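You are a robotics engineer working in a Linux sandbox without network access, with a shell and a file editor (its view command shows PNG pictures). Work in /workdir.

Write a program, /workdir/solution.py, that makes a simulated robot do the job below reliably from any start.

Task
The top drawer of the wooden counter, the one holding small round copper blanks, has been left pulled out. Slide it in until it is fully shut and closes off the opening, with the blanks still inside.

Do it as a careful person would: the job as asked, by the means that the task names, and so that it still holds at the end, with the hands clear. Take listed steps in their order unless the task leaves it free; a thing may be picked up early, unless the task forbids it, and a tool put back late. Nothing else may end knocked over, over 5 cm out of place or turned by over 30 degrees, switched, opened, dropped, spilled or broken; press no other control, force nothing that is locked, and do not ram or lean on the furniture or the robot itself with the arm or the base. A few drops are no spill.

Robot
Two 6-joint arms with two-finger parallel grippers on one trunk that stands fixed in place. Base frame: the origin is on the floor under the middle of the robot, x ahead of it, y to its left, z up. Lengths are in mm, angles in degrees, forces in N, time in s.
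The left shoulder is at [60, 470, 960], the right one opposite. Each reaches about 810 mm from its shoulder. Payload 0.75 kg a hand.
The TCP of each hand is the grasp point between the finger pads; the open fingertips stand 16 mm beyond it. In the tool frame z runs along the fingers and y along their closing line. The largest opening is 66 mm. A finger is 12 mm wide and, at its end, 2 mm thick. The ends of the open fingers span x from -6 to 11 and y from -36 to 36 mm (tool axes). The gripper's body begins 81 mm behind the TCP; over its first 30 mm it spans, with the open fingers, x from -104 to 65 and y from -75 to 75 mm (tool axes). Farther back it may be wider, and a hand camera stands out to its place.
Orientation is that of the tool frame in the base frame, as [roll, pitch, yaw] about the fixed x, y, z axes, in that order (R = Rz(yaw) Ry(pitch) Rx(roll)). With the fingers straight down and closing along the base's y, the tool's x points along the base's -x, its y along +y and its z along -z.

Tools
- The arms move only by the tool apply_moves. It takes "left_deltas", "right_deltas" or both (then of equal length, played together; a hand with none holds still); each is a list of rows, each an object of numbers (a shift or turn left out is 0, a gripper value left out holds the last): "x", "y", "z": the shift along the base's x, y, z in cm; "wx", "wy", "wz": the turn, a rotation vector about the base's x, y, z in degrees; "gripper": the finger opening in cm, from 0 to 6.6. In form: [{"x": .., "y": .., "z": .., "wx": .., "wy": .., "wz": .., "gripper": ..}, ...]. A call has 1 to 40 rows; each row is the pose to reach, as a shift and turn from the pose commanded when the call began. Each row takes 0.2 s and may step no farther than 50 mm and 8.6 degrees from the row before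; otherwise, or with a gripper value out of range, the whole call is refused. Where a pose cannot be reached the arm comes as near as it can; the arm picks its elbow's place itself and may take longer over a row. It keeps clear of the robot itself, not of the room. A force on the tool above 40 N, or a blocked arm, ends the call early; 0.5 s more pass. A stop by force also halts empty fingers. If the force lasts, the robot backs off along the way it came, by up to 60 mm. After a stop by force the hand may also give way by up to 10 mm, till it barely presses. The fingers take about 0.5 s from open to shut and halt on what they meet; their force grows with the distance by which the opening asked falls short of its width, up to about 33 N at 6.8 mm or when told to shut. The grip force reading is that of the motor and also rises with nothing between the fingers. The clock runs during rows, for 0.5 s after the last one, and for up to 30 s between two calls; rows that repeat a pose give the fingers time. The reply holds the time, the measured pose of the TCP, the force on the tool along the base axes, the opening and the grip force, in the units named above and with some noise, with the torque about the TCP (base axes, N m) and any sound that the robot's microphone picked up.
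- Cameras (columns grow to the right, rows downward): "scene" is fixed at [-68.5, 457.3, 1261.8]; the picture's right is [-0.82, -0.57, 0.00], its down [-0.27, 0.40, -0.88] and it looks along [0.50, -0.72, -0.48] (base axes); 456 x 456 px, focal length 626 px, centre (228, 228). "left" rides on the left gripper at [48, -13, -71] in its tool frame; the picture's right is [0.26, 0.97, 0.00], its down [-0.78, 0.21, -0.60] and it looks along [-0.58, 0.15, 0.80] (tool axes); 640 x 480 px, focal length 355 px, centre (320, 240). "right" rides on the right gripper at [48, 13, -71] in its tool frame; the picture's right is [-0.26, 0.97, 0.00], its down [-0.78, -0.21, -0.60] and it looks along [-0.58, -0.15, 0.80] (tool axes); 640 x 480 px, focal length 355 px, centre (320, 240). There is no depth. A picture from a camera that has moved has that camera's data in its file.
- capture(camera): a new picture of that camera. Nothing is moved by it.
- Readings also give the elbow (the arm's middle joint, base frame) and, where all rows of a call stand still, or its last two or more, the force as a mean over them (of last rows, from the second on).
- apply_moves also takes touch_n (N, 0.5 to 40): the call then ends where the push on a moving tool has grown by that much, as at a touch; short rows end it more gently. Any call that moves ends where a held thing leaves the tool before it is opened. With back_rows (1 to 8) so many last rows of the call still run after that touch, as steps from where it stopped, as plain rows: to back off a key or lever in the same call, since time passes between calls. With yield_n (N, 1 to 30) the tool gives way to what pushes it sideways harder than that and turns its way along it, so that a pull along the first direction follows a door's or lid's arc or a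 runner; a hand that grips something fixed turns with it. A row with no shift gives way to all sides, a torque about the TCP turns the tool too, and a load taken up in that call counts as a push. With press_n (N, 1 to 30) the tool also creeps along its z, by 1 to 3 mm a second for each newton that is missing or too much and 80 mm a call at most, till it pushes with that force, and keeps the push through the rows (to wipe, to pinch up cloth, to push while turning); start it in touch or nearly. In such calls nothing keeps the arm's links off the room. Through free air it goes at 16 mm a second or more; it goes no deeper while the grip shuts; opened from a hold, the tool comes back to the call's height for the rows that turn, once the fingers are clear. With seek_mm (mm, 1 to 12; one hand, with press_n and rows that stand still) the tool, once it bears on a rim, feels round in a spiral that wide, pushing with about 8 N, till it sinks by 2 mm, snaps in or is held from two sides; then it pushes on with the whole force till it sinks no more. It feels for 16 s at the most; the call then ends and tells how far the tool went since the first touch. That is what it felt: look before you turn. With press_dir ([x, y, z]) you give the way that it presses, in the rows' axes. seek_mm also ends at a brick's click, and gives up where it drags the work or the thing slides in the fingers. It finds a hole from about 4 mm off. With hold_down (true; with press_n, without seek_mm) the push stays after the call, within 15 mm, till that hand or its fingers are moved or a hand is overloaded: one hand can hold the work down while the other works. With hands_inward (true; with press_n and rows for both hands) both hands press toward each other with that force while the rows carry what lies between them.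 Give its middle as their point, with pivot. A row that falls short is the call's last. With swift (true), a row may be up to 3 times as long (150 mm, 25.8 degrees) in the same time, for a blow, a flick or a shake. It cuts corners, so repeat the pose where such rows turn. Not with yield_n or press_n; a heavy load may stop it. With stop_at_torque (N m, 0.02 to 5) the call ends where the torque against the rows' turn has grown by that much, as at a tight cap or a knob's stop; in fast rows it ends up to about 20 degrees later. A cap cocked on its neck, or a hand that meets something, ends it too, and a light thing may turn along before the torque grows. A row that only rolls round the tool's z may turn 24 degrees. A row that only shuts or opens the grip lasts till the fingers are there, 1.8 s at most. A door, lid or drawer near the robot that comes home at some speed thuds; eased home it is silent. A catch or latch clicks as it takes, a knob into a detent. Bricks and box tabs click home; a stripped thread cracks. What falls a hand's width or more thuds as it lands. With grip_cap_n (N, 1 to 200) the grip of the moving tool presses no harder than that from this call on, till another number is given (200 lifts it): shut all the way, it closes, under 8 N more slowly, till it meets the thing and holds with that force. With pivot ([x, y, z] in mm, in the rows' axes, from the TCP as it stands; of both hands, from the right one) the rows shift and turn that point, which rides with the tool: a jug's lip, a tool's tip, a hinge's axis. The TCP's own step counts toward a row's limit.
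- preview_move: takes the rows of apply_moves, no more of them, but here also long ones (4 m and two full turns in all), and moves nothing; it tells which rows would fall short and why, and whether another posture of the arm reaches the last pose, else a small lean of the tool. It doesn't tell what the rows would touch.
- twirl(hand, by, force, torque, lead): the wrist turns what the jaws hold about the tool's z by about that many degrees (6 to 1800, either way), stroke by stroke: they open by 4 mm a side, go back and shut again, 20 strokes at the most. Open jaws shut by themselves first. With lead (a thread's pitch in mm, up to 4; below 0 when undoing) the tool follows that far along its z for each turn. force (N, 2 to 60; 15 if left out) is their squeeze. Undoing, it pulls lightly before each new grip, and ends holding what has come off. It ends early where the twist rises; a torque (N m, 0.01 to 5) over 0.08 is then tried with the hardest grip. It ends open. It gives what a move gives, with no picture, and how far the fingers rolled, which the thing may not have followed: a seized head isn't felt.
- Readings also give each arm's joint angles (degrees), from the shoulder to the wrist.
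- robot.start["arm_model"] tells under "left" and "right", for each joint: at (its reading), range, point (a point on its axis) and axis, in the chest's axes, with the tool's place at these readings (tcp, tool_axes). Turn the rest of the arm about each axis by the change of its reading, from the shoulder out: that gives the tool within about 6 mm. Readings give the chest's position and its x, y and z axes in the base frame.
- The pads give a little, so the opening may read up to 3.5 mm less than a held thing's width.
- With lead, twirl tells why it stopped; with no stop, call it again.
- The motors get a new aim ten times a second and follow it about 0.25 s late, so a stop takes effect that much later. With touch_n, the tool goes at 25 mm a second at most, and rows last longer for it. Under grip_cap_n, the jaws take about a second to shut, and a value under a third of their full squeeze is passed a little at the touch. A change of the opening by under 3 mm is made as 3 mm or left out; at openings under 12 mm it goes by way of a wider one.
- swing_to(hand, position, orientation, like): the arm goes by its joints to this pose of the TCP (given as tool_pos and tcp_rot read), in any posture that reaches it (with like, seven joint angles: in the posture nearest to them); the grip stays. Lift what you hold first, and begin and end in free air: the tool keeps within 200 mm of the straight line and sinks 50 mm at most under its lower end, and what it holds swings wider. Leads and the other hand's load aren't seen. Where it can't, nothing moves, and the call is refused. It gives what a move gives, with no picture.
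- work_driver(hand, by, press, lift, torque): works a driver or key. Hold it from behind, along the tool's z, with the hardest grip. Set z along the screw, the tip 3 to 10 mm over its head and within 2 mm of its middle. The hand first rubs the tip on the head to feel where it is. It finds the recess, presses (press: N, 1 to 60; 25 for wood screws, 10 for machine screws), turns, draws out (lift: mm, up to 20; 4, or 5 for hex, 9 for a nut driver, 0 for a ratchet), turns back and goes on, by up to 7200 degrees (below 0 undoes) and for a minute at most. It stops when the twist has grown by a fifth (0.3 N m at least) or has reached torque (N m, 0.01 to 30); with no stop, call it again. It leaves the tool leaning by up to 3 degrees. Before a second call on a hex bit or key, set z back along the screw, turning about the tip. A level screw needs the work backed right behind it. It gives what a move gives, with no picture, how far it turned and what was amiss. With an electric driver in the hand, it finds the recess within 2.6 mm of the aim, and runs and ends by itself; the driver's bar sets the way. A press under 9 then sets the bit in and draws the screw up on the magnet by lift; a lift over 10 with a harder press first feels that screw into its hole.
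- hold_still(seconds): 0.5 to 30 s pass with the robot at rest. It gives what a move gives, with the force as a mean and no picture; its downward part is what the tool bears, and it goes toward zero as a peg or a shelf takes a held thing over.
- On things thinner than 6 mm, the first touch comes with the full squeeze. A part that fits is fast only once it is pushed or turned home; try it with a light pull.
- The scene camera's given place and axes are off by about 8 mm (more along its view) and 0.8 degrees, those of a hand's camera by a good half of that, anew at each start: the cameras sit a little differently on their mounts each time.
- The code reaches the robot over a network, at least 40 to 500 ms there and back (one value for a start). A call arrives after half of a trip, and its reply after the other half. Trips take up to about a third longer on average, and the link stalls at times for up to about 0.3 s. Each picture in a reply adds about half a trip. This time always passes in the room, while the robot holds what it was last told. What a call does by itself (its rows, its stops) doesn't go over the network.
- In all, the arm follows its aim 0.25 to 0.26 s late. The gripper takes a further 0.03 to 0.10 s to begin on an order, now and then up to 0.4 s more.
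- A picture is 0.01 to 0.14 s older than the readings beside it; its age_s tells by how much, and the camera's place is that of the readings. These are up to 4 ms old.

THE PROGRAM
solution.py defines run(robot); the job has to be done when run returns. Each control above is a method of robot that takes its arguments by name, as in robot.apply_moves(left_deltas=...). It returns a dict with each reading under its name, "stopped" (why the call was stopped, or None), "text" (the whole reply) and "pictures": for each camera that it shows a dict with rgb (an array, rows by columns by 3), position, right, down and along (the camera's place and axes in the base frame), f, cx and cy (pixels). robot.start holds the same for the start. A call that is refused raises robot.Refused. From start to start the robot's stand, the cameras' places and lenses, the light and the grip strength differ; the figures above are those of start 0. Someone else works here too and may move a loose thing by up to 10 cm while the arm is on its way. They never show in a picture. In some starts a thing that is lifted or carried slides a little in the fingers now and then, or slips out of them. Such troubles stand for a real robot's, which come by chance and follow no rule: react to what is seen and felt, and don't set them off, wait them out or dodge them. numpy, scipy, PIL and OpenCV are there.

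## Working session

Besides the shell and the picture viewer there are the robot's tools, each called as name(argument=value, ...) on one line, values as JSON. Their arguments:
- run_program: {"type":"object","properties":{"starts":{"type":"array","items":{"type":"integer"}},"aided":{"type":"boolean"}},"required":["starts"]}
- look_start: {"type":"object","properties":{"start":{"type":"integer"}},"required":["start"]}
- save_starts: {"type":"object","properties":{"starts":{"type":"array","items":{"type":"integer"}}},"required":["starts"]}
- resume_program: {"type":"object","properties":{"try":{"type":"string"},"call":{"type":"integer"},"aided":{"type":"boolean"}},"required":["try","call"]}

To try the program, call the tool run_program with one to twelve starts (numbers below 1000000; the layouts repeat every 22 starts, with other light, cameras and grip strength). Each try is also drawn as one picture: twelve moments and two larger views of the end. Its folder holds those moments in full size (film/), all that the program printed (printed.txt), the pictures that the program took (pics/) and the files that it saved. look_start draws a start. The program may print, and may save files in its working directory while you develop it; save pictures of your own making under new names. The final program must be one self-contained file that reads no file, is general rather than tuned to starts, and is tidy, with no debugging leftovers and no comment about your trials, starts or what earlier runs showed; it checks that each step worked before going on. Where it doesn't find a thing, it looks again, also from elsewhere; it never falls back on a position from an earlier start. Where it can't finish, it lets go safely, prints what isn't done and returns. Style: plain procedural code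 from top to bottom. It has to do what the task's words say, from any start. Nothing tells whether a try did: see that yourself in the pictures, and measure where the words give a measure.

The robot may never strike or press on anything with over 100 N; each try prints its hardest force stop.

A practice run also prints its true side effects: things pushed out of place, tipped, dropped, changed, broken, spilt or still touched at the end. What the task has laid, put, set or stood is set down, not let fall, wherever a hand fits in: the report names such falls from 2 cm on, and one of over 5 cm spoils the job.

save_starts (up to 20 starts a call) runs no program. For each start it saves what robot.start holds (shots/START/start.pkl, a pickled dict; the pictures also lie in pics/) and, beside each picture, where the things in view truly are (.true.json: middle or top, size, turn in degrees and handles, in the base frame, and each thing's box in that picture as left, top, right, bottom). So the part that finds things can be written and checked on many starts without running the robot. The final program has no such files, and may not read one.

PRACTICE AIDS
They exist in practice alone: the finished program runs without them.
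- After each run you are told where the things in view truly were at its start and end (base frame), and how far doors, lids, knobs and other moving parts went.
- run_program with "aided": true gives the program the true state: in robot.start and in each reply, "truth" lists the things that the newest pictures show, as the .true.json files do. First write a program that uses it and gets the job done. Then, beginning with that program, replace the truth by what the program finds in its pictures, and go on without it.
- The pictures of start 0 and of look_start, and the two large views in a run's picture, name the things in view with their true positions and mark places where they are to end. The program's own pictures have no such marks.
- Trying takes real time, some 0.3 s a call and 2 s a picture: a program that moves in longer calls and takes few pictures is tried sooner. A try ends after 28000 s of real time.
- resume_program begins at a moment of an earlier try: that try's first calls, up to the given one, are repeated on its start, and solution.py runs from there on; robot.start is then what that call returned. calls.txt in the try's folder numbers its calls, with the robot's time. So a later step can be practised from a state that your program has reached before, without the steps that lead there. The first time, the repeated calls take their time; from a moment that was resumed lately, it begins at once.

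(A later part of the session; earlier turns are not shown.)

View /workdir/m_scene0.png

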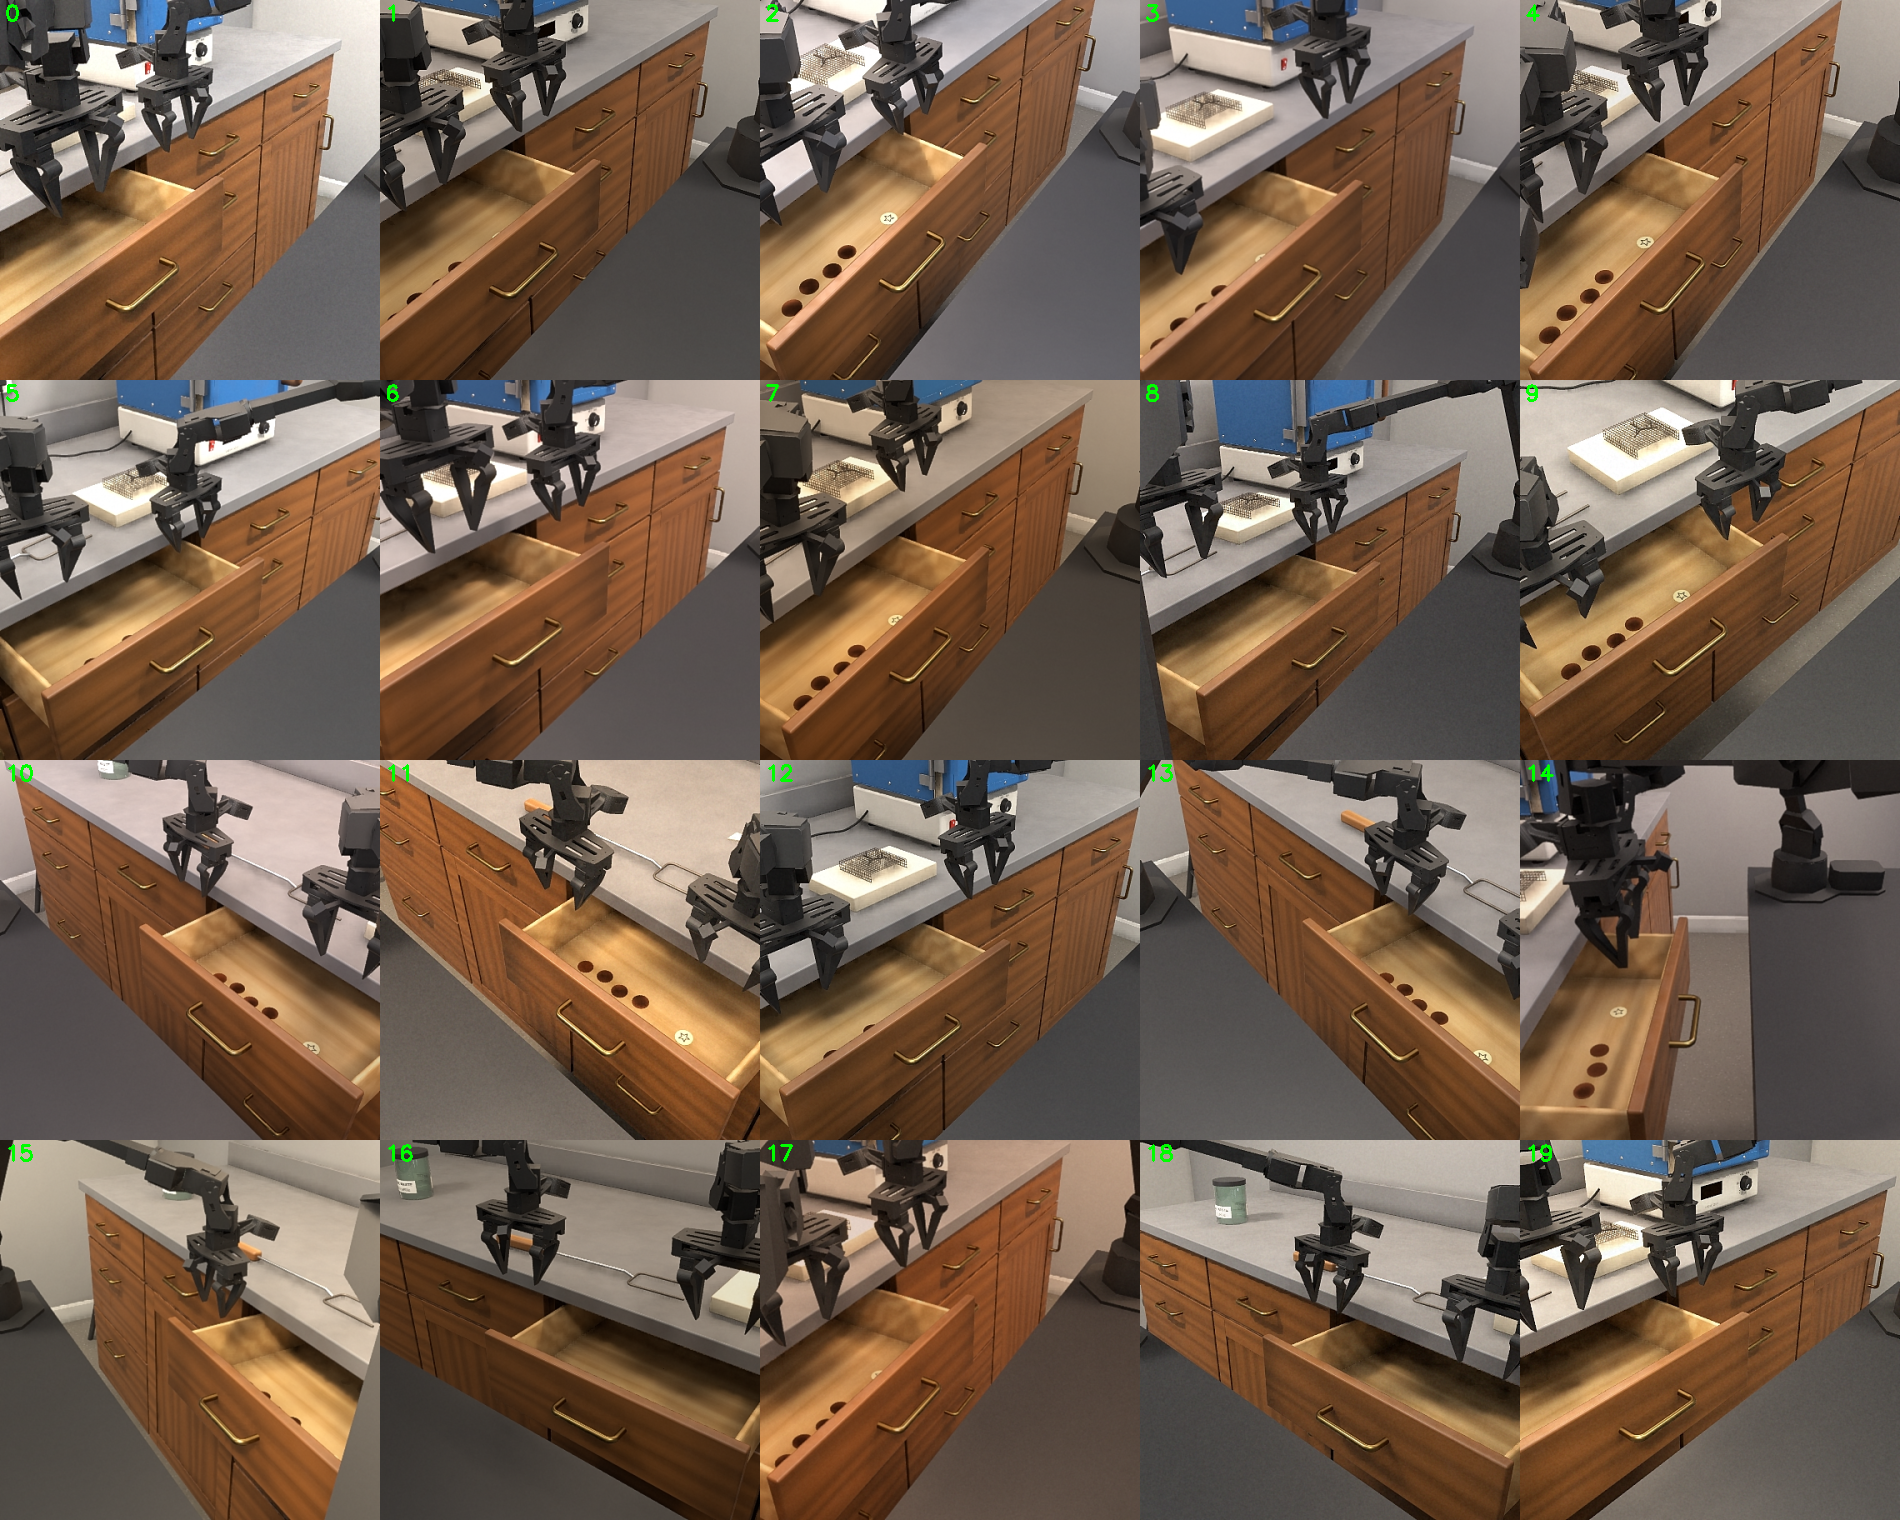

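View /workdir/m_scene1.png

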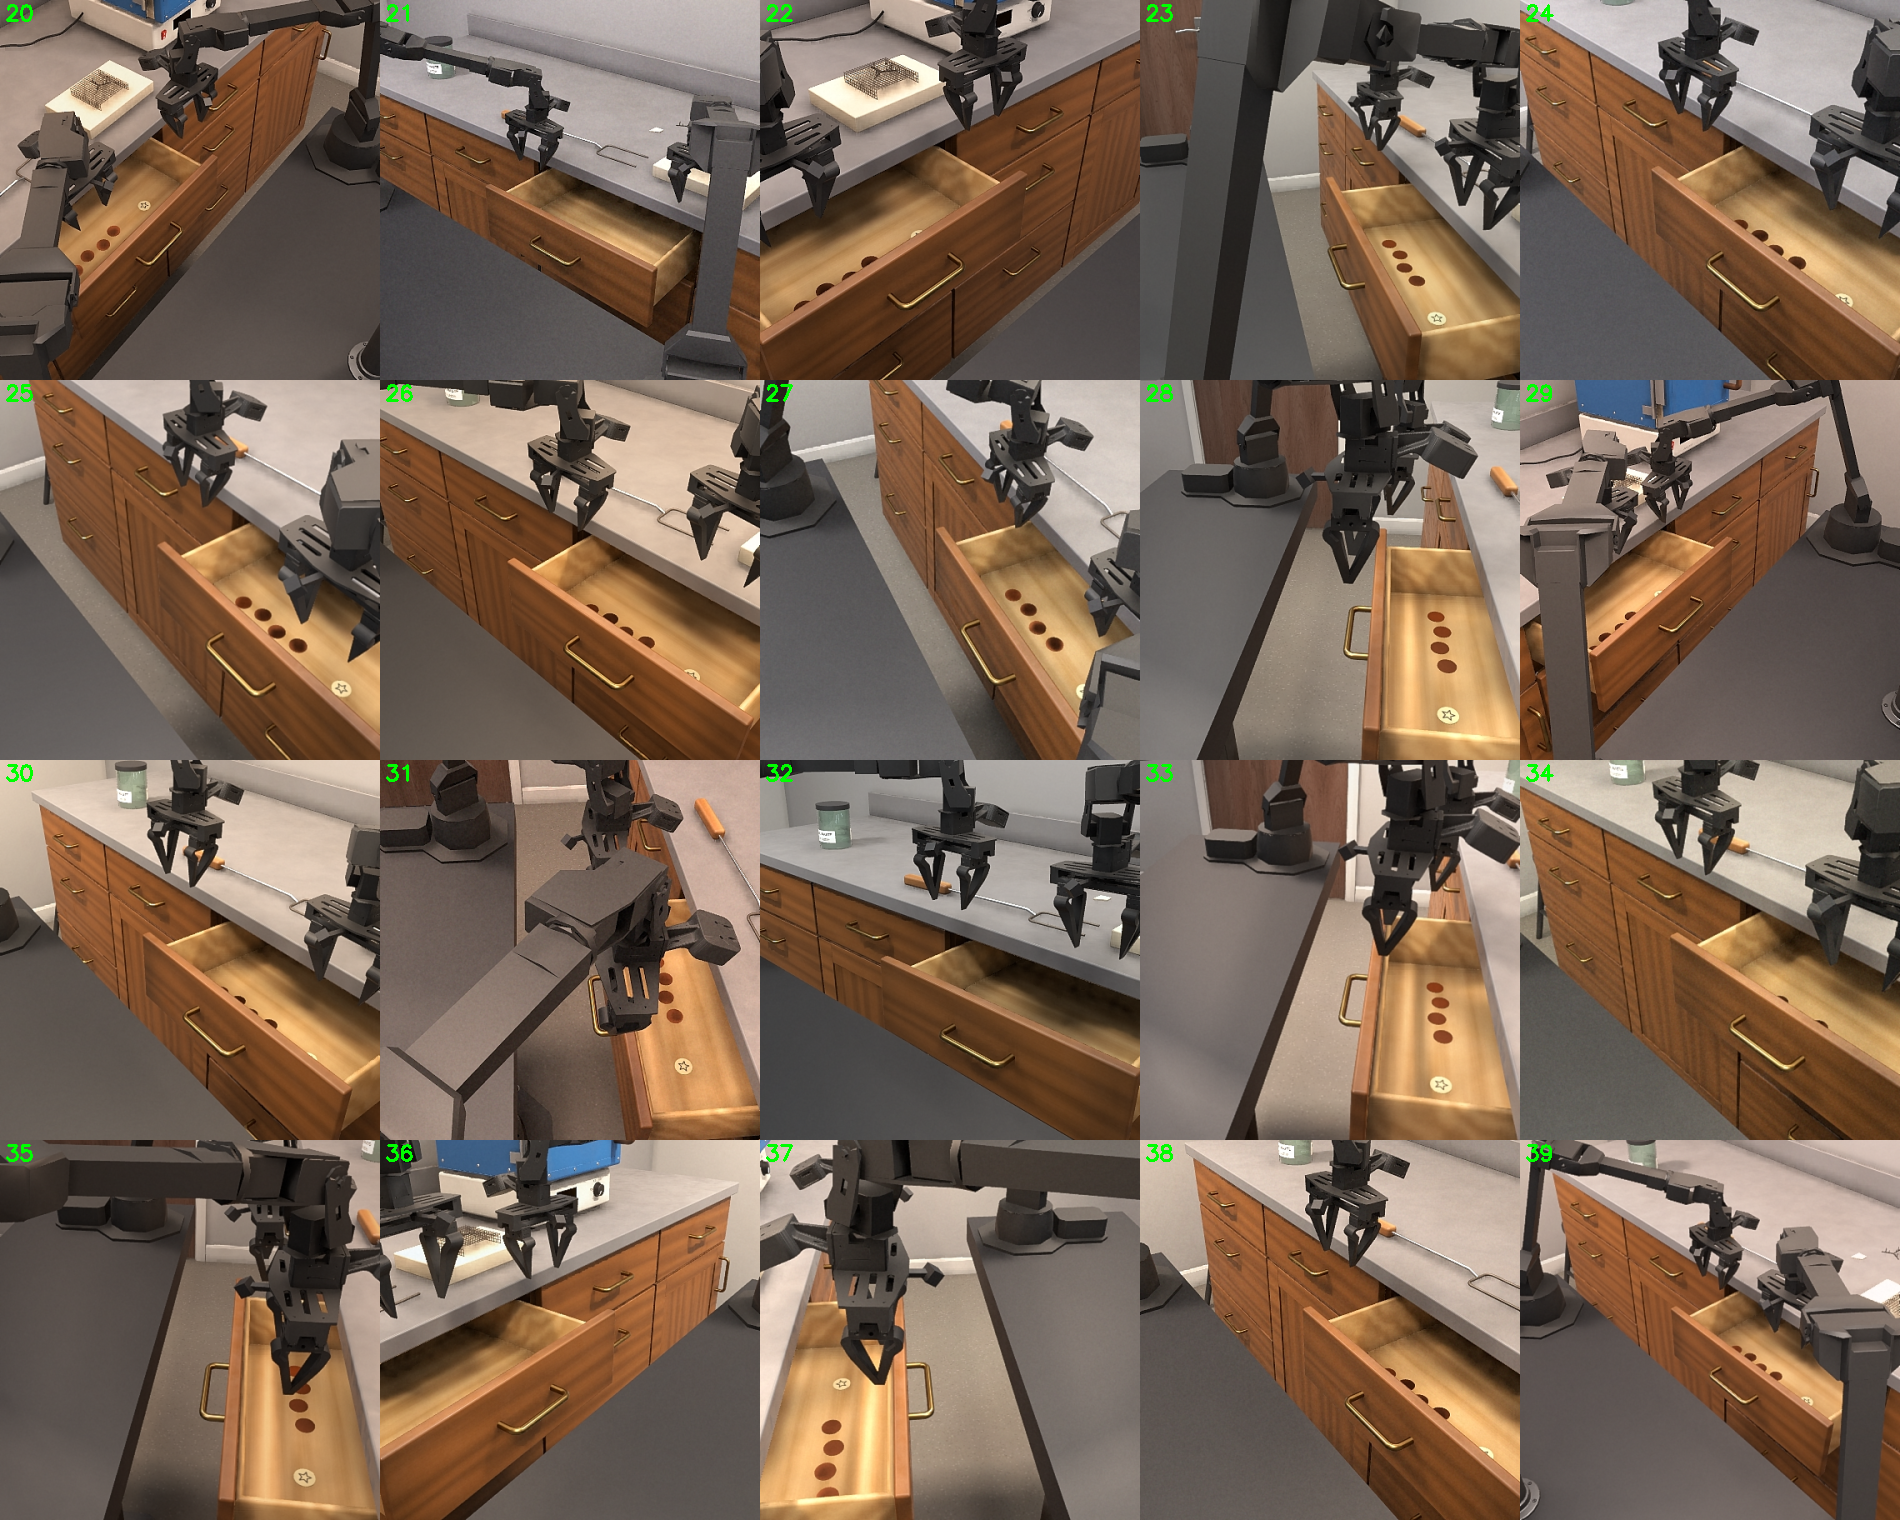

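View /workdir/m_left0.png

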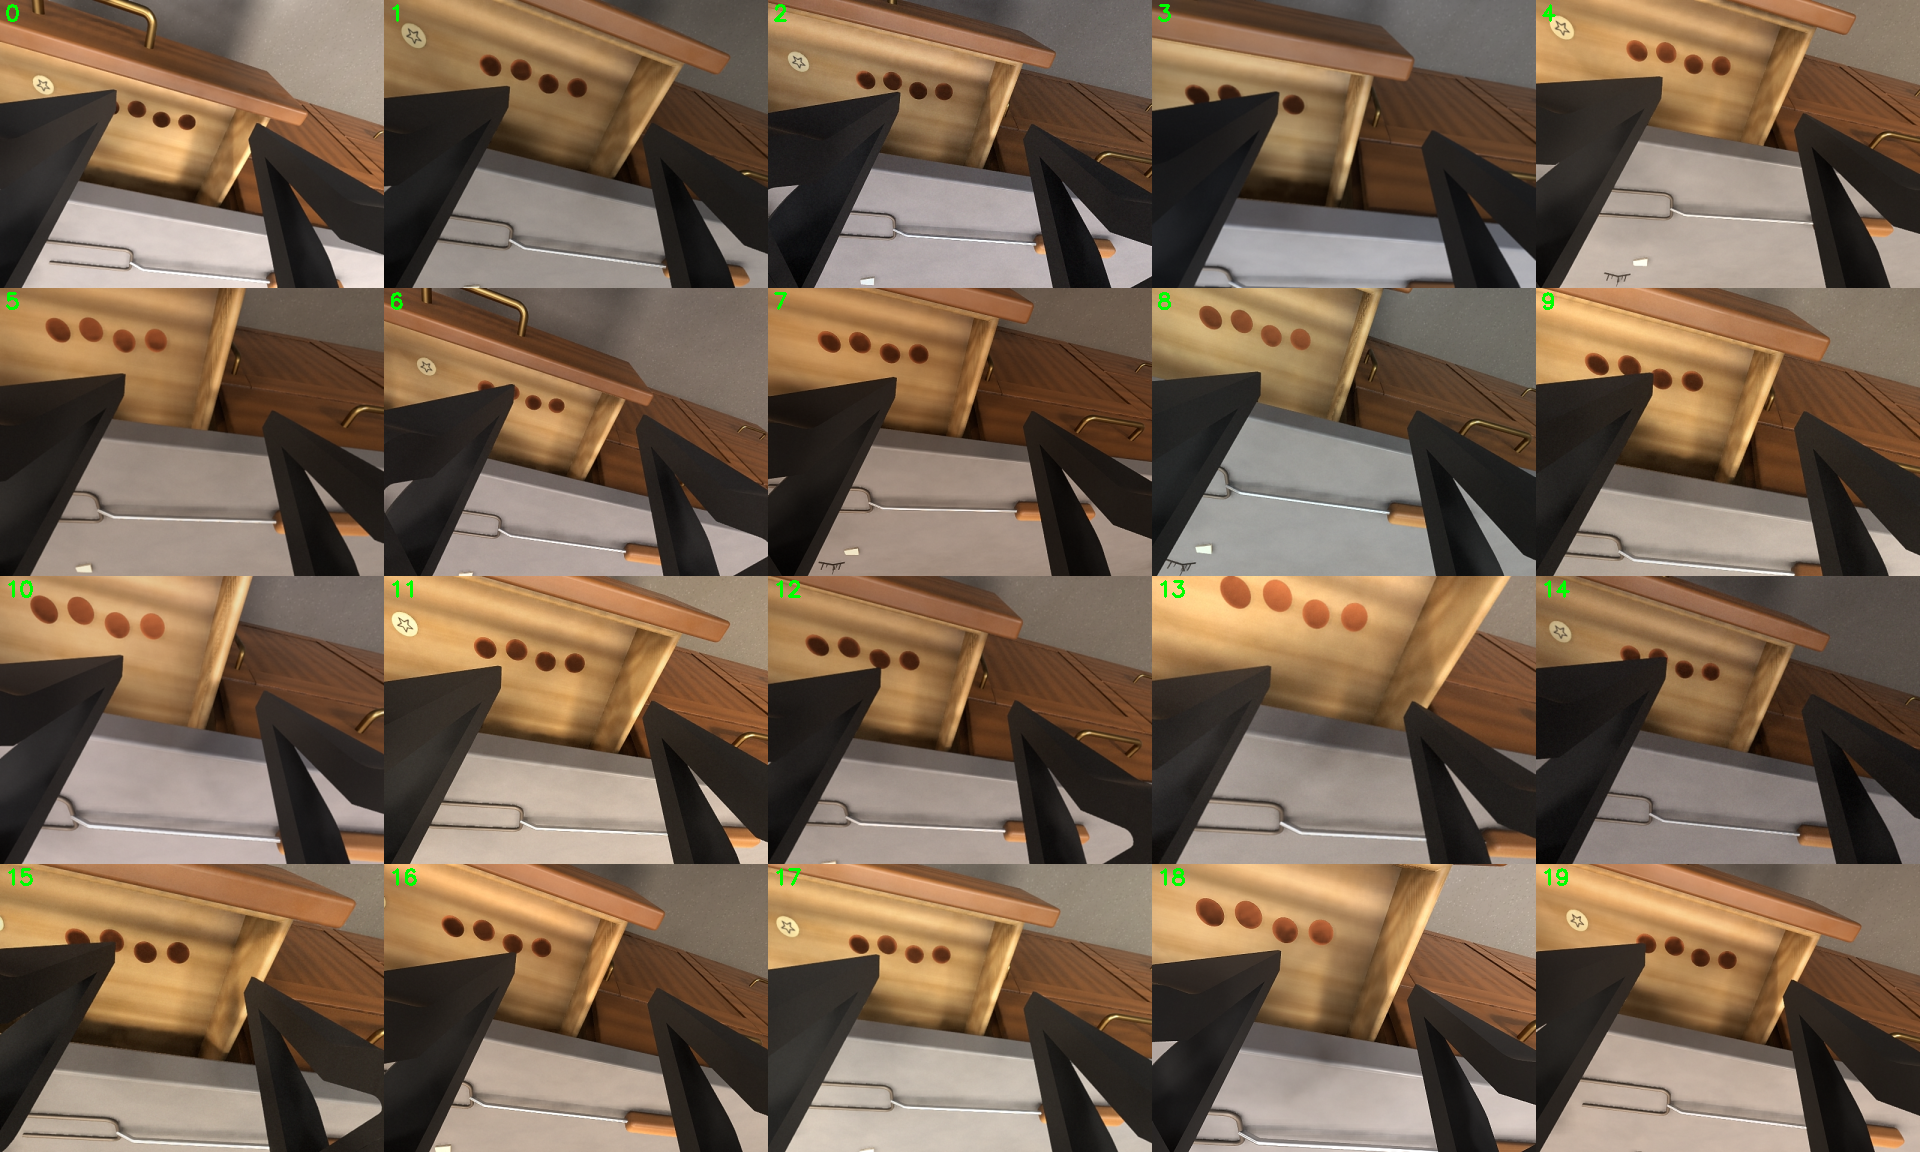

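```bash
cd /workdir; cat > geo.py <<'E'
import pickle, numpy as np, cv2, json
def load(i):
    s=pickle.load(open(f'shots/{i}/start.pkl','rb'))
    for c in ['scene','left','right']:
        for t in json.load(open(f'shots/{i}/pics/000_{c}.true.json'))['things']:
            if t['name']=='middle top drawer': s['h']=np.array(t['handles'][0])
    return s
def proj(p,X):
    d=np.asarray(X,float)-p['position']
    z=d@p['along']
    return np.stack([p['cx']+p['f']*(d@p['right'])/z,p['cy']+p['f']*(d@p['down'])/z],-1)
def ray(p,u,v):
    d=p['along']+p['right']*(u-p['cx'])/p['f']+p['down']*(v-p['cy'])/p['f']
    return d/np.linalg.norm(d)
if __name__=='__main__':
    ims=[]
    for i in [5,28,33,37,11,21]:
        s=load(i);p=s['pictures']['scene'];h=s['h']
        im=cv2.resize(p['rgb'][:,:,::-1],None,fx=1.5,fy=1.5,interpolation=cv2.INTER_CUBIC)
        def L(a,b,c):
            P=np.linspace(a,b,20); q=proj(p,P)*1.5
            for x in q: cv2.circle(im,tuple(int(t) for t in x),2,c,-1)
        L(h+[0,-64,0],h+[0,64,0],(255,0,0))
        L(h+[34,-250,70],h+[34,250,70],(0,255,0))
        L(h+[34,-250,-70],h+[34,250,-70],(0,255,0))
        L(np.array([h[0]+195,-400,900]),np.array([h[0]+195,400,900]),(0,255,255))
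        L(np.array([180,-400,833]),np.array([180,400,833]),(0,0,255))
        ims.append(im)
    cv2.imwrite('g.png',np.vstack([np.hstack(ims[:3]),np.hstack(ims[3:])]))
E
python3 geo.py
```

```text
(no output)
```

View /workdir/g.png

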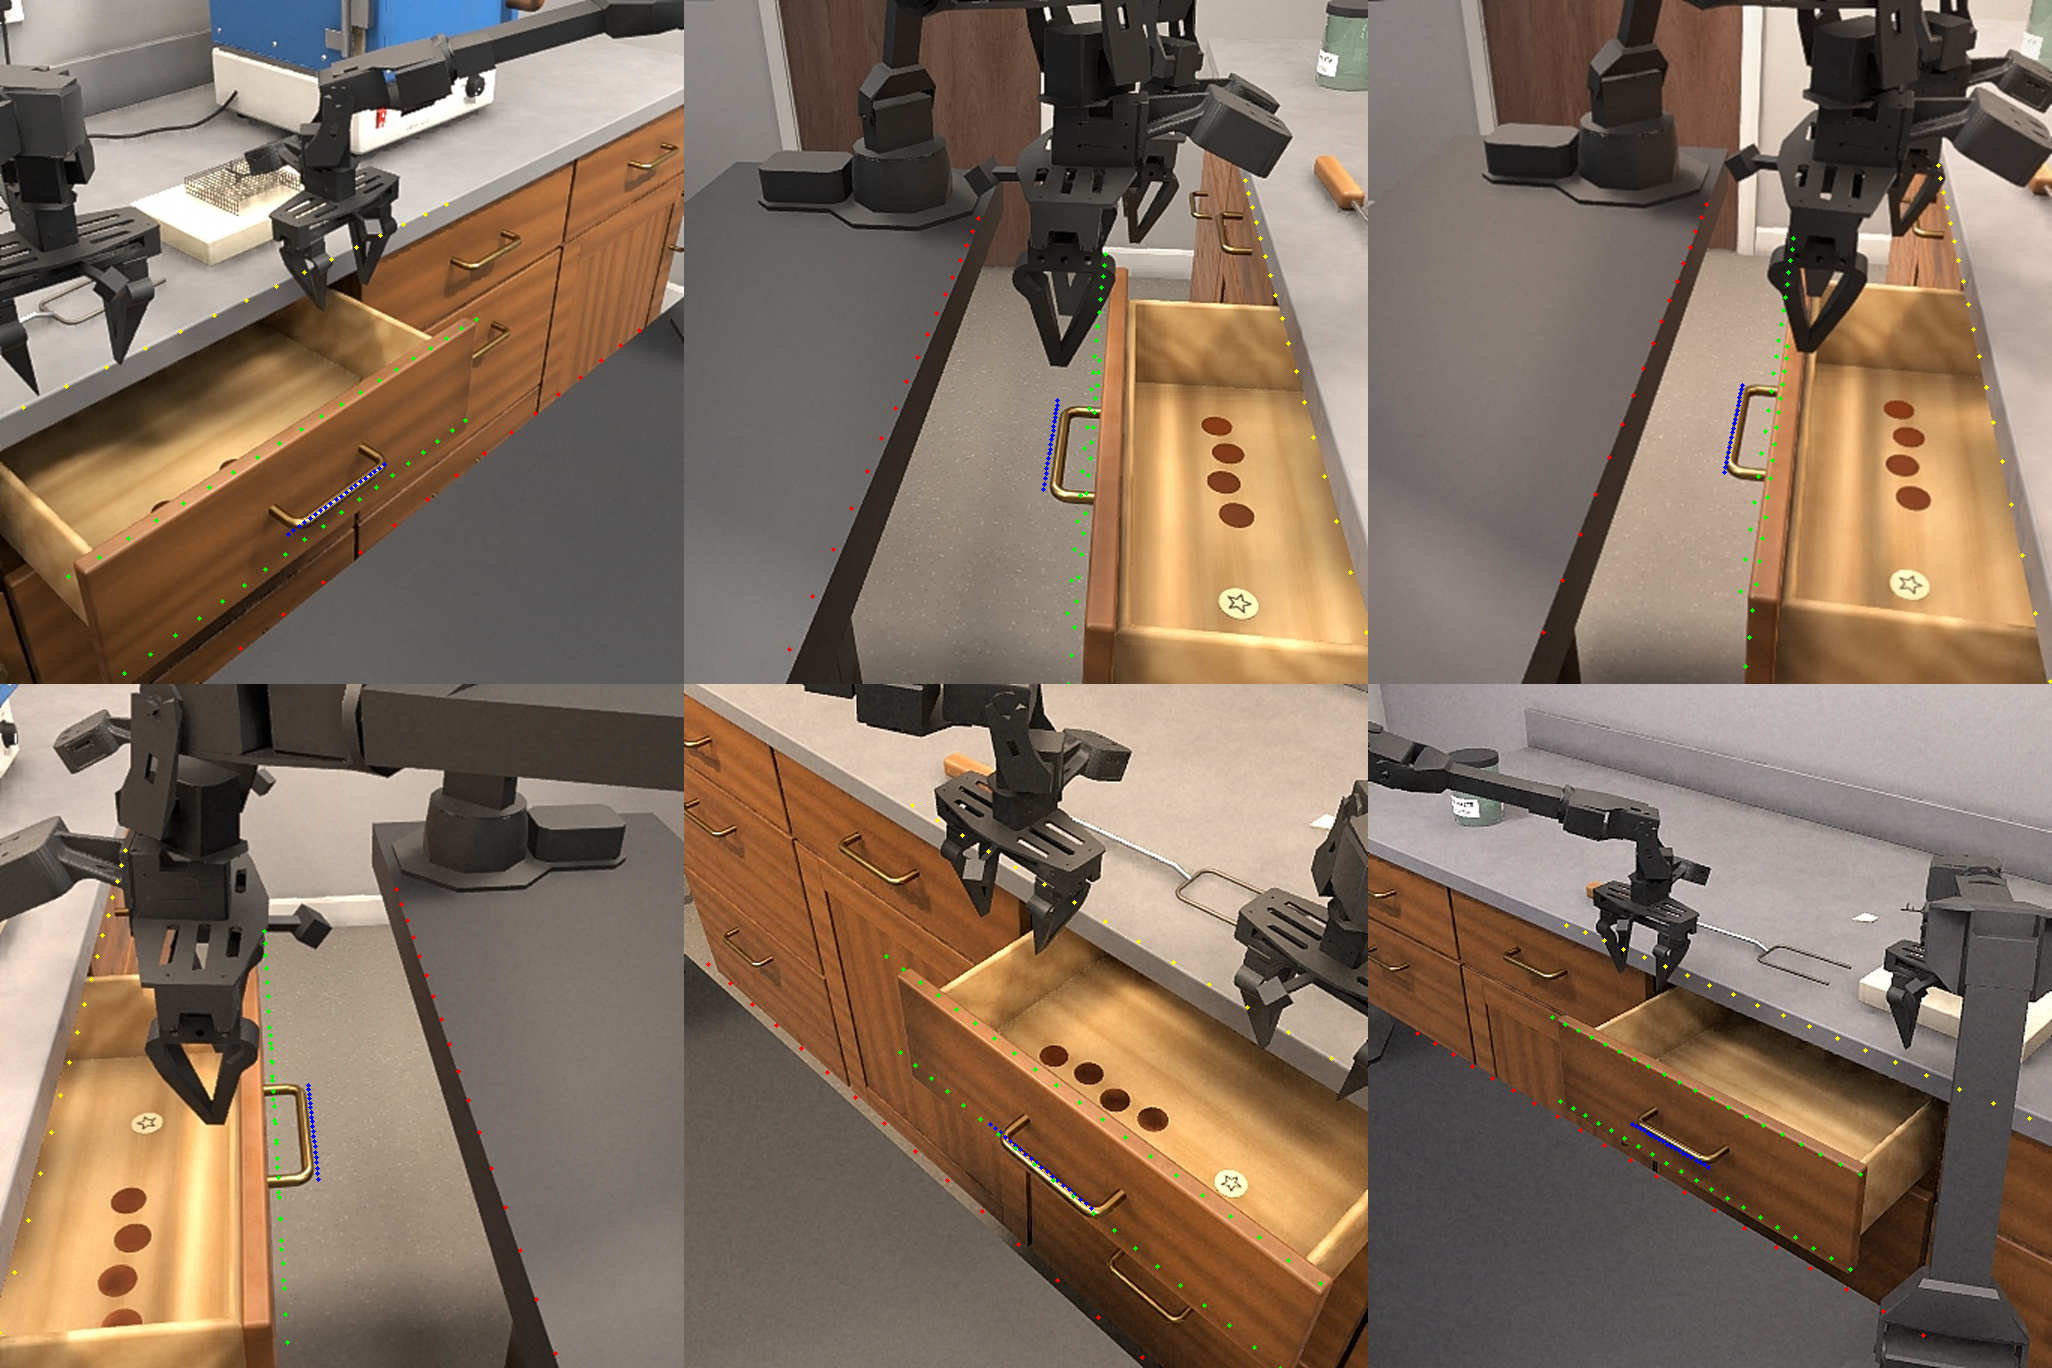

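```bash
cd /workdir; cat > solution.py <<'E'
import numpy as np, pickle
from scipy.spatial.transform import Rotation as Rot
np.set_printoptions(precision=1, suppress=True, linewidth=200)

def pose(s,h):
    return np.array(s[h+'_tool_pos']), Rot.from_euler('xyz',s[h+'_tcp_rot'],degrees=True)
def tilt(a,yaw=0):
    return Rot.from_euler('z',yaw,degrees=True)*Rot.from_euler('y',-a,degrees=True)*Rot.from_euler('xyz',[180,0,180],degrees=True)
def go(robot,s,targets,grip=None,step=25,**kw):
    D={}
    n=1
    for h,(p,R) in targets.items():
        p0,R0=pose(s,h)
        d=np.array(p)-p0; w=(R*R0.inv()).as_rotvec(degrees=True)
        D[h]=(d,w); n=max(n,int(np.ceil(np.linalg.norm(d)/step)),int(np.ceil(np.linalg.norm(w)/5)))
    a={}
    for h,(d,w) in D.items():
        rows=[]
        for k in list(range(1,n+1))+[n,n]:
            r=dict(zip(['x','y','z','wx','wy','wz'],map(float,np.r_[d/10,w]*k/n)))
            if grip is not None: r['gripper']=grip
            rows.append(r)
        a[h+'_deltas']=rows
    s=robot.apply_moves(**a,**kw)
    for h in targets: log(s,h)
    return s
def log(s,h):
    d=[t for t in s.get('truth',[]) if 'middle' in t['name']]
    print(s['clock'],h,s[h+'_tool_pos'],s[h+'_tcp_rot'],'F',s[h+'_force'],'J',s[h+'_joint angles'],s['stopped'],[t['now'] for t in d],list(s['pictures']), s.get('sound'))
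def run(robot):
    s=robot.start
    H=np.array([t for t in s['truth'] if 'middle' in t['name']][0]['handles'][0])
    pics=[]
    s=go(robot,s,{'left':([330,170,1040],tilt(0)),'right':([330,-170,1040],tilt(0))})
    print(s['text'])
    for L,R in [(([250,130,1040],tilt(10)),([250,-130,1040],tilt(10))),
                (([180,130,960],tilt(30)),([180,-130,960],tilt(30)))]:
        s=go(robot,s,{'left':L,'right':R})
        for c in ['left','right','scene']:
            r=robot.capture(camera=c); pics.append((c,r['pictures'][c]))
    pickle.dump(pics,open('looks.pkl','wb'))
    face=H[0]+37; y=H[1]+115
    def tcp(tip,a): return (np.array(tip)-16*tilt(a).apply([0,0,1]),tilt(a))
    s=go(robot,s,{'left':tcp([face-35,y,920],30),'right':([220,-250,1000],tilt(20))},grip=0)
    s=go(robot,s,{'left':tcp([face-35,y,825],30)},step=15)
    s=go(robot,s,{'left':tcp([face-35,y,825],30)},step=15)
    robot.capture(camera='scene');robot.capture(camera='left')
    p0,R0=pose(s,'left')
    prev=tcp([face-35,y,825],30)
    for x in list(np.arange(-20,161,20))+list(np.arange(165,215,5)):
        u=np.clip(x/100,0,1)
        cur=tcp([face+x,y,825-25*u],30+30*u)
        d=cur[0]-prev[0]; w=(cur[1]*prev[1].inv()).as_rotvec(degrees=True); prev=cur
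        rows=[dict(zip(['x','y','z','wx','wy','wz'],map(float,np.r_[d/10,w]*k/3))) for k in (1,2,3,3,3)]
        s=robot.apply_moves(left_deltas=rows)
        print('cmd',x,cur[0],end=' ');log(s,'left')
        ex=[l for l in s['text'].split('\n') if not l.startswith(('left_','right_','chest','clock'))]
        if ex: print(ex)
        if s['stopped']: break
    robot.capture(camera='scene');robot.capture(camera='left');robot.capture(camera='right')
    p,R=pose(s,'left')
    s=go(robot,s,{'left':(p+[-90,0,20],R)})
    s=go(robot,s,{'left':([250,130,1000],tilt(30))},grip=6.6)
    robot.capture(camera='scene');robot.capture(camera='left');robot.capture(camera='right')
E
```

```text
(no output)
```

run_program(starts=[2], aided=true)

```text
start 2: the program ran to its end; ended at 43 s after 37 calls; force stops 1, the hardest at 40 N; side effects: none; picture: runs/003_start2/film.png
truly, at the start (base frame, mm): middle top drawer middle [493.0, 0.0, 757.0], slid to 180.0 (shut 0.0, open 400.0); star disc middle [420.0, -100.0, 728.0], turned -90.0 degrees; firing rack middle [620.0, -190.0, 942.0], turned -90.0 degrees; trivet middle [627.0, -190.0, 959.0], turned -90.0 degrees; firebrick middle [620.0, -190.0, 916.0], turned -90.0 degrees; copper blank middle [428.0, 5.0, 727.0], turned -90.0 degrees; copper blank middle [420.0, 50.0, 727.0], turned -90.0 degrees; copper blank middle [420.0, 140.0, 727.0], turned -90.0 degrees; copper blank middle [428.0, 95.0, 727.0], turned -90.0 degrees; firing fork middle [570.0, 215.0, 911.0], turned -86.0 degrees; firebrick scrap middle [770.0, 58.0, 902.0], turned -70.0 degrees
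truly, at the end (base frame, mm): middle top drawer middle [673.0, 0.0, 757.0], slid to -0.0 (shut 0.0, open 400.0); firing fork middle [570.0, 215.0, 911.0], turned -86.0 degrees; trivet middle [627.0, -190.0, 959.0], turned -90.0 degrees; firing rack middle [620.0, -190.0, 942.0], turned -90.0 degrees; firebrick middle [620.0, -190.0, 916.0], turned -90.0 degrees
truly, parts that move: middle top drawer slides from 0 (shut) to 400 (open) mm: 180 at the start, -0 to 180 on the way, -0 at the end; center drawer slides from 0 (shut) to 400 (open) mm: 0 at the start, 0 to 0 on the way, 0 at the end; left top drawer slides from 0 (shut) to 400 (open) mm: 0 at the start, 0 to 0 on the way, 0 at the end
 [403.0, 114.1, 804.5] [180.0, 59.3, 179.2] F [-10.7, 7.3, 6.9] J [64.1, 38.1, 0.0, 109.4, -93.7, 50.4, 141.4] None [56.2] [] None
["left joints allow a turn about the tool's z of: [310.0, -30.0]"]
cmd 140 [429.1 115.  808. ] 27.5 left [423.7, 114.1, 804.3] [-179.8, 59.4, 179.5] F [-11.2, 8.3, 8.0] J [61.5, 39.1, 0.0, 107.0, -94.8, 48.9, 139.8] None [35.5] [] None
["left joints allow a turn about the tool's z of: [310.0, -30.0]"]
cmd 160 [449.1 115.  808. ] 29.1 left [447.0, 117.9, 803.3] [-180.0, 59.3, 179.9] F [-6.5, 8.9, 6.4] J [58.6, 40.3, 0.0, 104.5, -95.6, 47.5, 138.1] None [0.1] [] None
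["left joints allow a turn about the tool's z of: [310.0, -30.0]", 'heard: thud']
cmd 165 [454.1 115.  808. ] 30.7 left [452.0, 117.4, 804.4] [-180.0, 59.4, 179.9] F [-7.7, 8.8, 7.1] J [58.0, 40.5, 0.0, 103.7, -95.7, 47.2, 137.4] None [0.1] [] None
["left joints allow a turn about the tool's z of: [310.0, -30.0]"]
cmd 170 [459.1 115.  808. ] 32.3 left [457.0, 118.0, 803.2] [-180.0, 59.3, 180.0] F [-6.9, 8.8, 6.7] J [57.4, 40.9, 0.0, 103.0, -95.8, 46.7, 137.0] None [0.1] [] None
["left joints allow a turn about the tool's z of: [310.0, -30.0]"]
cmd 175 [464.1 115.  808. ] 34.0 left [459.4, 116.9, 802.5] [179.7, 59.2, 179.7] F [-14.3, 13.2, 8.6] J [57.1, 41.2, 0.0, 102.4, -95.6, 46.4, 136.3] None [-0.0] [] None
["left joints allow a turn about the tool's z of: [310.0, -40.0]"]
cmd 180 [469.1 115.  808. ] 35.6 left [459.8, 115.1, 801.3] [179.8, 58.9, 179.5] F [-22.6, 17.1, 11.9] J [57.1, 41.4, 0.0, 102.1, -95.5, 46.1, 136.0] None [-0.0] [] None
["left joints allow a turn about the tool's z of: [310.0, -40.0]"]
cmd 185 [474.1 115.  808. ] 37.0 left [459.0, 110.2, 799.4] [-180.0, 58.5, 179.1] F [4.0, -5.2, -3.2] J [57.4, 41.8, 0.0, 101.4, -95.2, 45.5, 135.6] stopped in row 5 (left hand): the force on the tool passed its limit at 40 N (the readings are from after the stop); the commanded pose is now the measured one [-0.0] [] None
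["left joints allow a turn about the tool's z of: [310.0, -40.0]", 'stops so far: 1, the hardest at 40 N', 'stopped in row 5 (left hand): the force on the tool passed its limit at 40 N (the readings are from after the stop); the commanded pose is now the measured one']
39.3 left [371.7, 114.8, 813.4] [178.1, 58.3, 177.8] F [5.8, -10.2, -10.8] J [68.3, 35.1, 0.0, 112.4, -88.6, 52.2, 139.5] None [-0.0] [] None
42.2 left [250.7, 126.2, 1000.9] [179.0, 30.6, -179.4] F [1.8, -1.1, -8.8] J [75.6, 2.3, 0.0, 104.1, -32.0, 69.9, 86.7] None [-0.0] [] None
```

```bash
cd /workdir; ls runs/003_start2 runs/003_start2/pics; grep -v "joints allow" runs/003_start2/printed.txt; head -50 runs/003_start2/calls.txt
```

```text
runs/003_start2:
calls.txt
film
film.png
looks.pkl
pics
printed.txt
solution.py

runs/003_start2/pics:
000_left.json
000_left.png
000_right.json
000_right.png
000_scene.json
000_scene.png
003_left.json
003_left.png
004_right.json
004_right.png
005_scene.json
005_scene.png
007_left.json
007_left.png
008_right.json
008_right.png
009_scene.json
009_scene.png
014_scene.json
014_scene.png
015_left.json
015_left.png
035_scene.json
035_scene.png
036_left.json
036_left.png
037_right.json
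037_right.png
041_scene.json
041_scene.png
042_left.json
042_left.png
043_right.json
043_right.png
2.0 left [331.8, 166.5, 1031.9] [179.2, -0.7, 179.9] F [10.8, -13.8, 1.2] J [48.1, 10.1, 0.0, 82.4, 0.0, 88.6, 48.0] None [180.0] [] None
2.0 right [333.6, -166.0, 1033.9] [-179.7, -0.3, -179.8] F [10.3, 10.5, 0.2] J [48.0, 10.0, 0.0, 82.2, 0.1, 88.3, 47.7] None [180.0] [] None
clock: 2.0
left_tool_pos: [331.8, 166.5, 1031.9]
left_tcp_rot: [179.2, -0.7, 179.9]
left_force: [10.8, -13.8, 1.2]
left_mean force: [11.49, -14.06, 2.47]
left_moment: [-0.23, -0.37, 0.06]
left_width: 66.0
left_finger_force: 0.3
left_joint angles: [48.1, 10.1, 0.0, 82.4, 0.0, 88.6, 48.0]
left_elbow: [134.1, 387.0, 1245.0]
right_tool_pos: [333.6, -166.0, 1033.9]
right_tcp_rot: [-179.7, -0.3, -179.8]
right_force: [10.3, 10.5, 0.2]
right_mean force: [11.63, 11.65, 1.91]
right_moment: [0.4, -0.26, 0.06]
right_width: 66.0
right_finger_force: 0.1
right_joint angles: [48.0, 10.0, 0.0, 82.2, 0.1, 88.3, 47.7]
right_elbow: [134.1, -388.0, 1244.9]
chest position: [0.1, 0.0, 960.0]
chest axes: [[1.0, 0.0, 0.0], [0.0, 1.0, 0.0], [0.0, 0.0, 1.0]]
3.8 left [249.6, 131.4, 1042.1] [179.5, 10.4, 179.8] F [8.2, -15.7, 4.3] J [65.7, 2.7, 0.0, 90.8, -9.7, 82.7, 66.3] None [180.0] [] None
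3.8 right [248.2, -130.2, 1043.5] [-179.4, 10.4, -179.8] F [7.6, 15.6, 6.3] J [66.0, 2.9, 0.0, 90.3, -9.7, 83.1, 66.6] None [180.0] [] None
6.3 left [179.0, 133.2, 970.1] [-178.7, 30.6, 179.8] F [0.7, -4.7, 4.3] J [87.0, -0.5, 0.0, 113.8, -33.3, 67.2, 99.8] None [180.0] [] None
6.3 right [179.0, -132.2, 968.2] [178.8, 30.6, 179.9] F [0.3, 6.9, 4.8] J [87.0, -0.1, 0.0, 113.7, -33.3, 67.2, 100.2] None [180.0] [] None
9.0 left [257.0, 117.4, 934.0] [-179.9, 30.2, 180.0] F [-5.8, 10.7, 1.3] J [74.7, 8.1, 0.0, 110.2, -34.8, 58.1, 92.4] None [180.0] [] None
9.0 right [220.6, -247.7, 998.4] [-180.0, 19.9, -179.9] F [4.9, 11.8, 1.9] J [67.4, -20.5, 0.0, 125.1, -19.7, 68.7, 73.3] None [180.0] [] None
11.4 left [261.2, 111.9, 842.2] [-179.5, 30.3, -179.9] F [-0.4, -1.9, 6.3] J [74.2, 19.2, 0.0, 114.9, -42.8, 45.2, 104.9] None [180.0] [] None
12.7 left [261.1, 115.2, 839.1] [-179.7, 29.8, -179.7] F [0.2, -0.8, 6.2] J [74.0, 19.3, 0.0, 115.4, -42.6, 44.8, 105.0] None [180.0] [] None
cmd -20 [275.  115.  838.9] 14.6 left [273.6, 119.1, 835.6] [179.6, 29.6, -179.9] F [-4.9, 10.4, 4.8] J [72.0, 20.0, 0.0, 115.0, -42.7, 44.1, 103.2] None [180.0] [] None
cmd 0 [295.  115.  838.9] 16.2 left [290.5, 118.2, 835.6] [179.5, 29.5, 179.9] F [-9.8, 12.2, 4.8] J [69.5, 20.9, 0.0, 113.4, -42.4, 43.4, 100.4] None [175.3] [] None
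cmd 20 [313.6 115.  832.9] 17.9 left [310.2, 115.2, 831.8] [-179.8, 35.3, 180.0] F [-5.8, 1.8, 7.2] J [69.2, 23.1, 0.0, 113.4, -52.7, 42.6, 108.8] None [153.7] [] None
cmd 40 [332.3 115.  826.9] 19.5 left [328.4, 113.3, 825.2] [-179.4, 41.3, -179.9] F [-4.3, 2.2, 6.6] J [68.9, 26.0, 0.0, 113.5, -63.8, 43.0, 118.5] None [133.9] [] None
cmd 60 [351.1 115.  820.7] 21.1 left [346.5, 114.2, 817.8] [-179.7, 47.4, 179.7] F [-7.3, 8.9, 7.1] J [68.4, 29.4, 0.0, 113.5, -74.6, 44.8, 127.8] None [114.3] [] None
cmd 80 [370.1 115.  814.4] 22.7 left [364.6, 114.1, 811.0] [180.0, 53.1, 179.4] F [-8.9, 10.1, 8.1] J [67.8, 33.1, 0.0, 112.7, -83.8, 47.8, 135.6] None [95.5] [] None
cmd 100 [389.1 115.  808. ] 24.3 left [383.6, 114.1, 804.5] [179.8, 59.1, 178.9] F [-8.8, 9.6, 8.9] J [66.7, 37.1, 0.0, 111.5, -92.3, 51.6, 142.5] None [75.7] [] None
cmd 120 [409.1 115.  808. ] 25.9 left [403.0, 114.1, 804.5] [180.0, 59.3, 179.2] F [-10.7, 7.3, 6.9] J [64.1, 38.1, 0.0, 109.4, -93.7, 50.4, 141.4] None [56.2] [] None
cmd 140 [429.1 115.  808. ] 27.5 left [423.7, 114.1, 804.3] [-179.8, 59.4, 179.5] F [-11.2, 8.3, 8.0] J [61.5, 39.1, 0.0, 107.0, -94.8, 48.9, 139.8] None [35.5] [] None
cmd 160 [449.1 115.  808. ] 29.1 left [447.0, 117.9, 803.3] [-180.0, 59.3, 179.9] F [-6.5, 8.9, 6.4] J [58.6, 40.3, 0.0, 104.5, -95.6, 47.5, 138.1] None [0.1] [] None
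cmd 165 [454.1 115.  808. ] 30.7 left [452.0, 117.4, 804.4] [-180.0, 59.4, 179.9] F [-7.7, 8.8, 7.1] J [58.0, 40.5, 0.0, 103.7, -95.7, 47.2, 137.4] None [0.1] [] None
cmd 170 [459.1 115.  808. ] 32.3 left [457.0, 118.0, 803.2] [-180.0, 59.3, 180.0] F [-6.9, 8.8, 6.7] J [57.4, 40.9, 0.0, 103.0, -95.8, 46.7, 137.0] None [0.1] [] None
cmd 175 [464.1 115.  808. ] 34.0 left [459.4, 116.9, 802.5] [179.7, 59.2, 179.7] F [-14.3, 13.2, 8.6] J [57.1, 41.2, 0.0, 102.4, -95.6, 46.4, 136.3] None [-0.0] [] None
cmd 180 [469.1 115.  808. ] 35.6 left [459.8, 115.1, 801.3] [179.8, 58.9, 179.5] F [-22.6, 17.1, 11.9] J [57.1, 41.4, 0.0, 102.1, -95.5, 46.1, 136.0] None [-0.0] [] None
cmd 185 [474.1 115.  808. ] 37.0 left [459.0, 110.2, 799.4] [-180.0, 58.5, 179.1] F [4.0, -5.2, -3.2] J [57.4, 41.8, 0.0, 101.4, -95.2, 45.5, 135.6] stopped in row 5 (left hand): the force on the tool passed its limit at 40 N (the readings are from after the stop); the commanded pose is now the measured one [-0.0] [] None
39.3 left [371.7, 114.8, 813.4] [178.1, 58.3, 177.8] F [5.8, -10.2, -10.8] J [68.3, 35.1, 0.0, 112.4, -88.6, 52.2, 139.5] None [-0.0] [] None
42.2 left [250.7, 126.2, 1000.9] [179.0, 30.6, -179.4] F [1.8, -1.1, -8.8] J [75.6, 2.3, 0.0, 104.1, -32.0, 69.9, 86.7] None [-0.0] [] None
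1 2.0 s apply_moves
2 3.8 s apply_moves
3 3.9 s capture
4 4.1 s capture
5 4.2 s capture
6 6.3 s apply_moves
7 6.4 s capture
8 6.6 s capture
9 6.8 s capture
10 9.0 s apply_moves
11 11.4 s apply_moves
12 12.7 s apply_moves
13 12.8 s capture
14 12.9 s capture
15 14.6 s apply_moves
16 16.2 s apply_moves
17 17.9 s apply_moves
18 19.5 s apply_moves
19 21.1 s apply_moves
20 22.7 s apply_moves
21 24.3 s apply_moves
22 25.9 s apply_moves
23 27.5 s apply_moves
24 29.1 s apply_moves
25 30.7 s apply_moves
26 32.3 s apply_moves
27 34.0 s apply_moves
28 35.6 s apply_moves
29 37.0 s apply_moves
30 37.1 s capture
31 37.3 s capture
32 37.5 s capture
33 39.3 s apply_moves
34 42.2 s apply_moves
35 42.3 s capture
36 42.4 s capture
37 42.6 s capture
```

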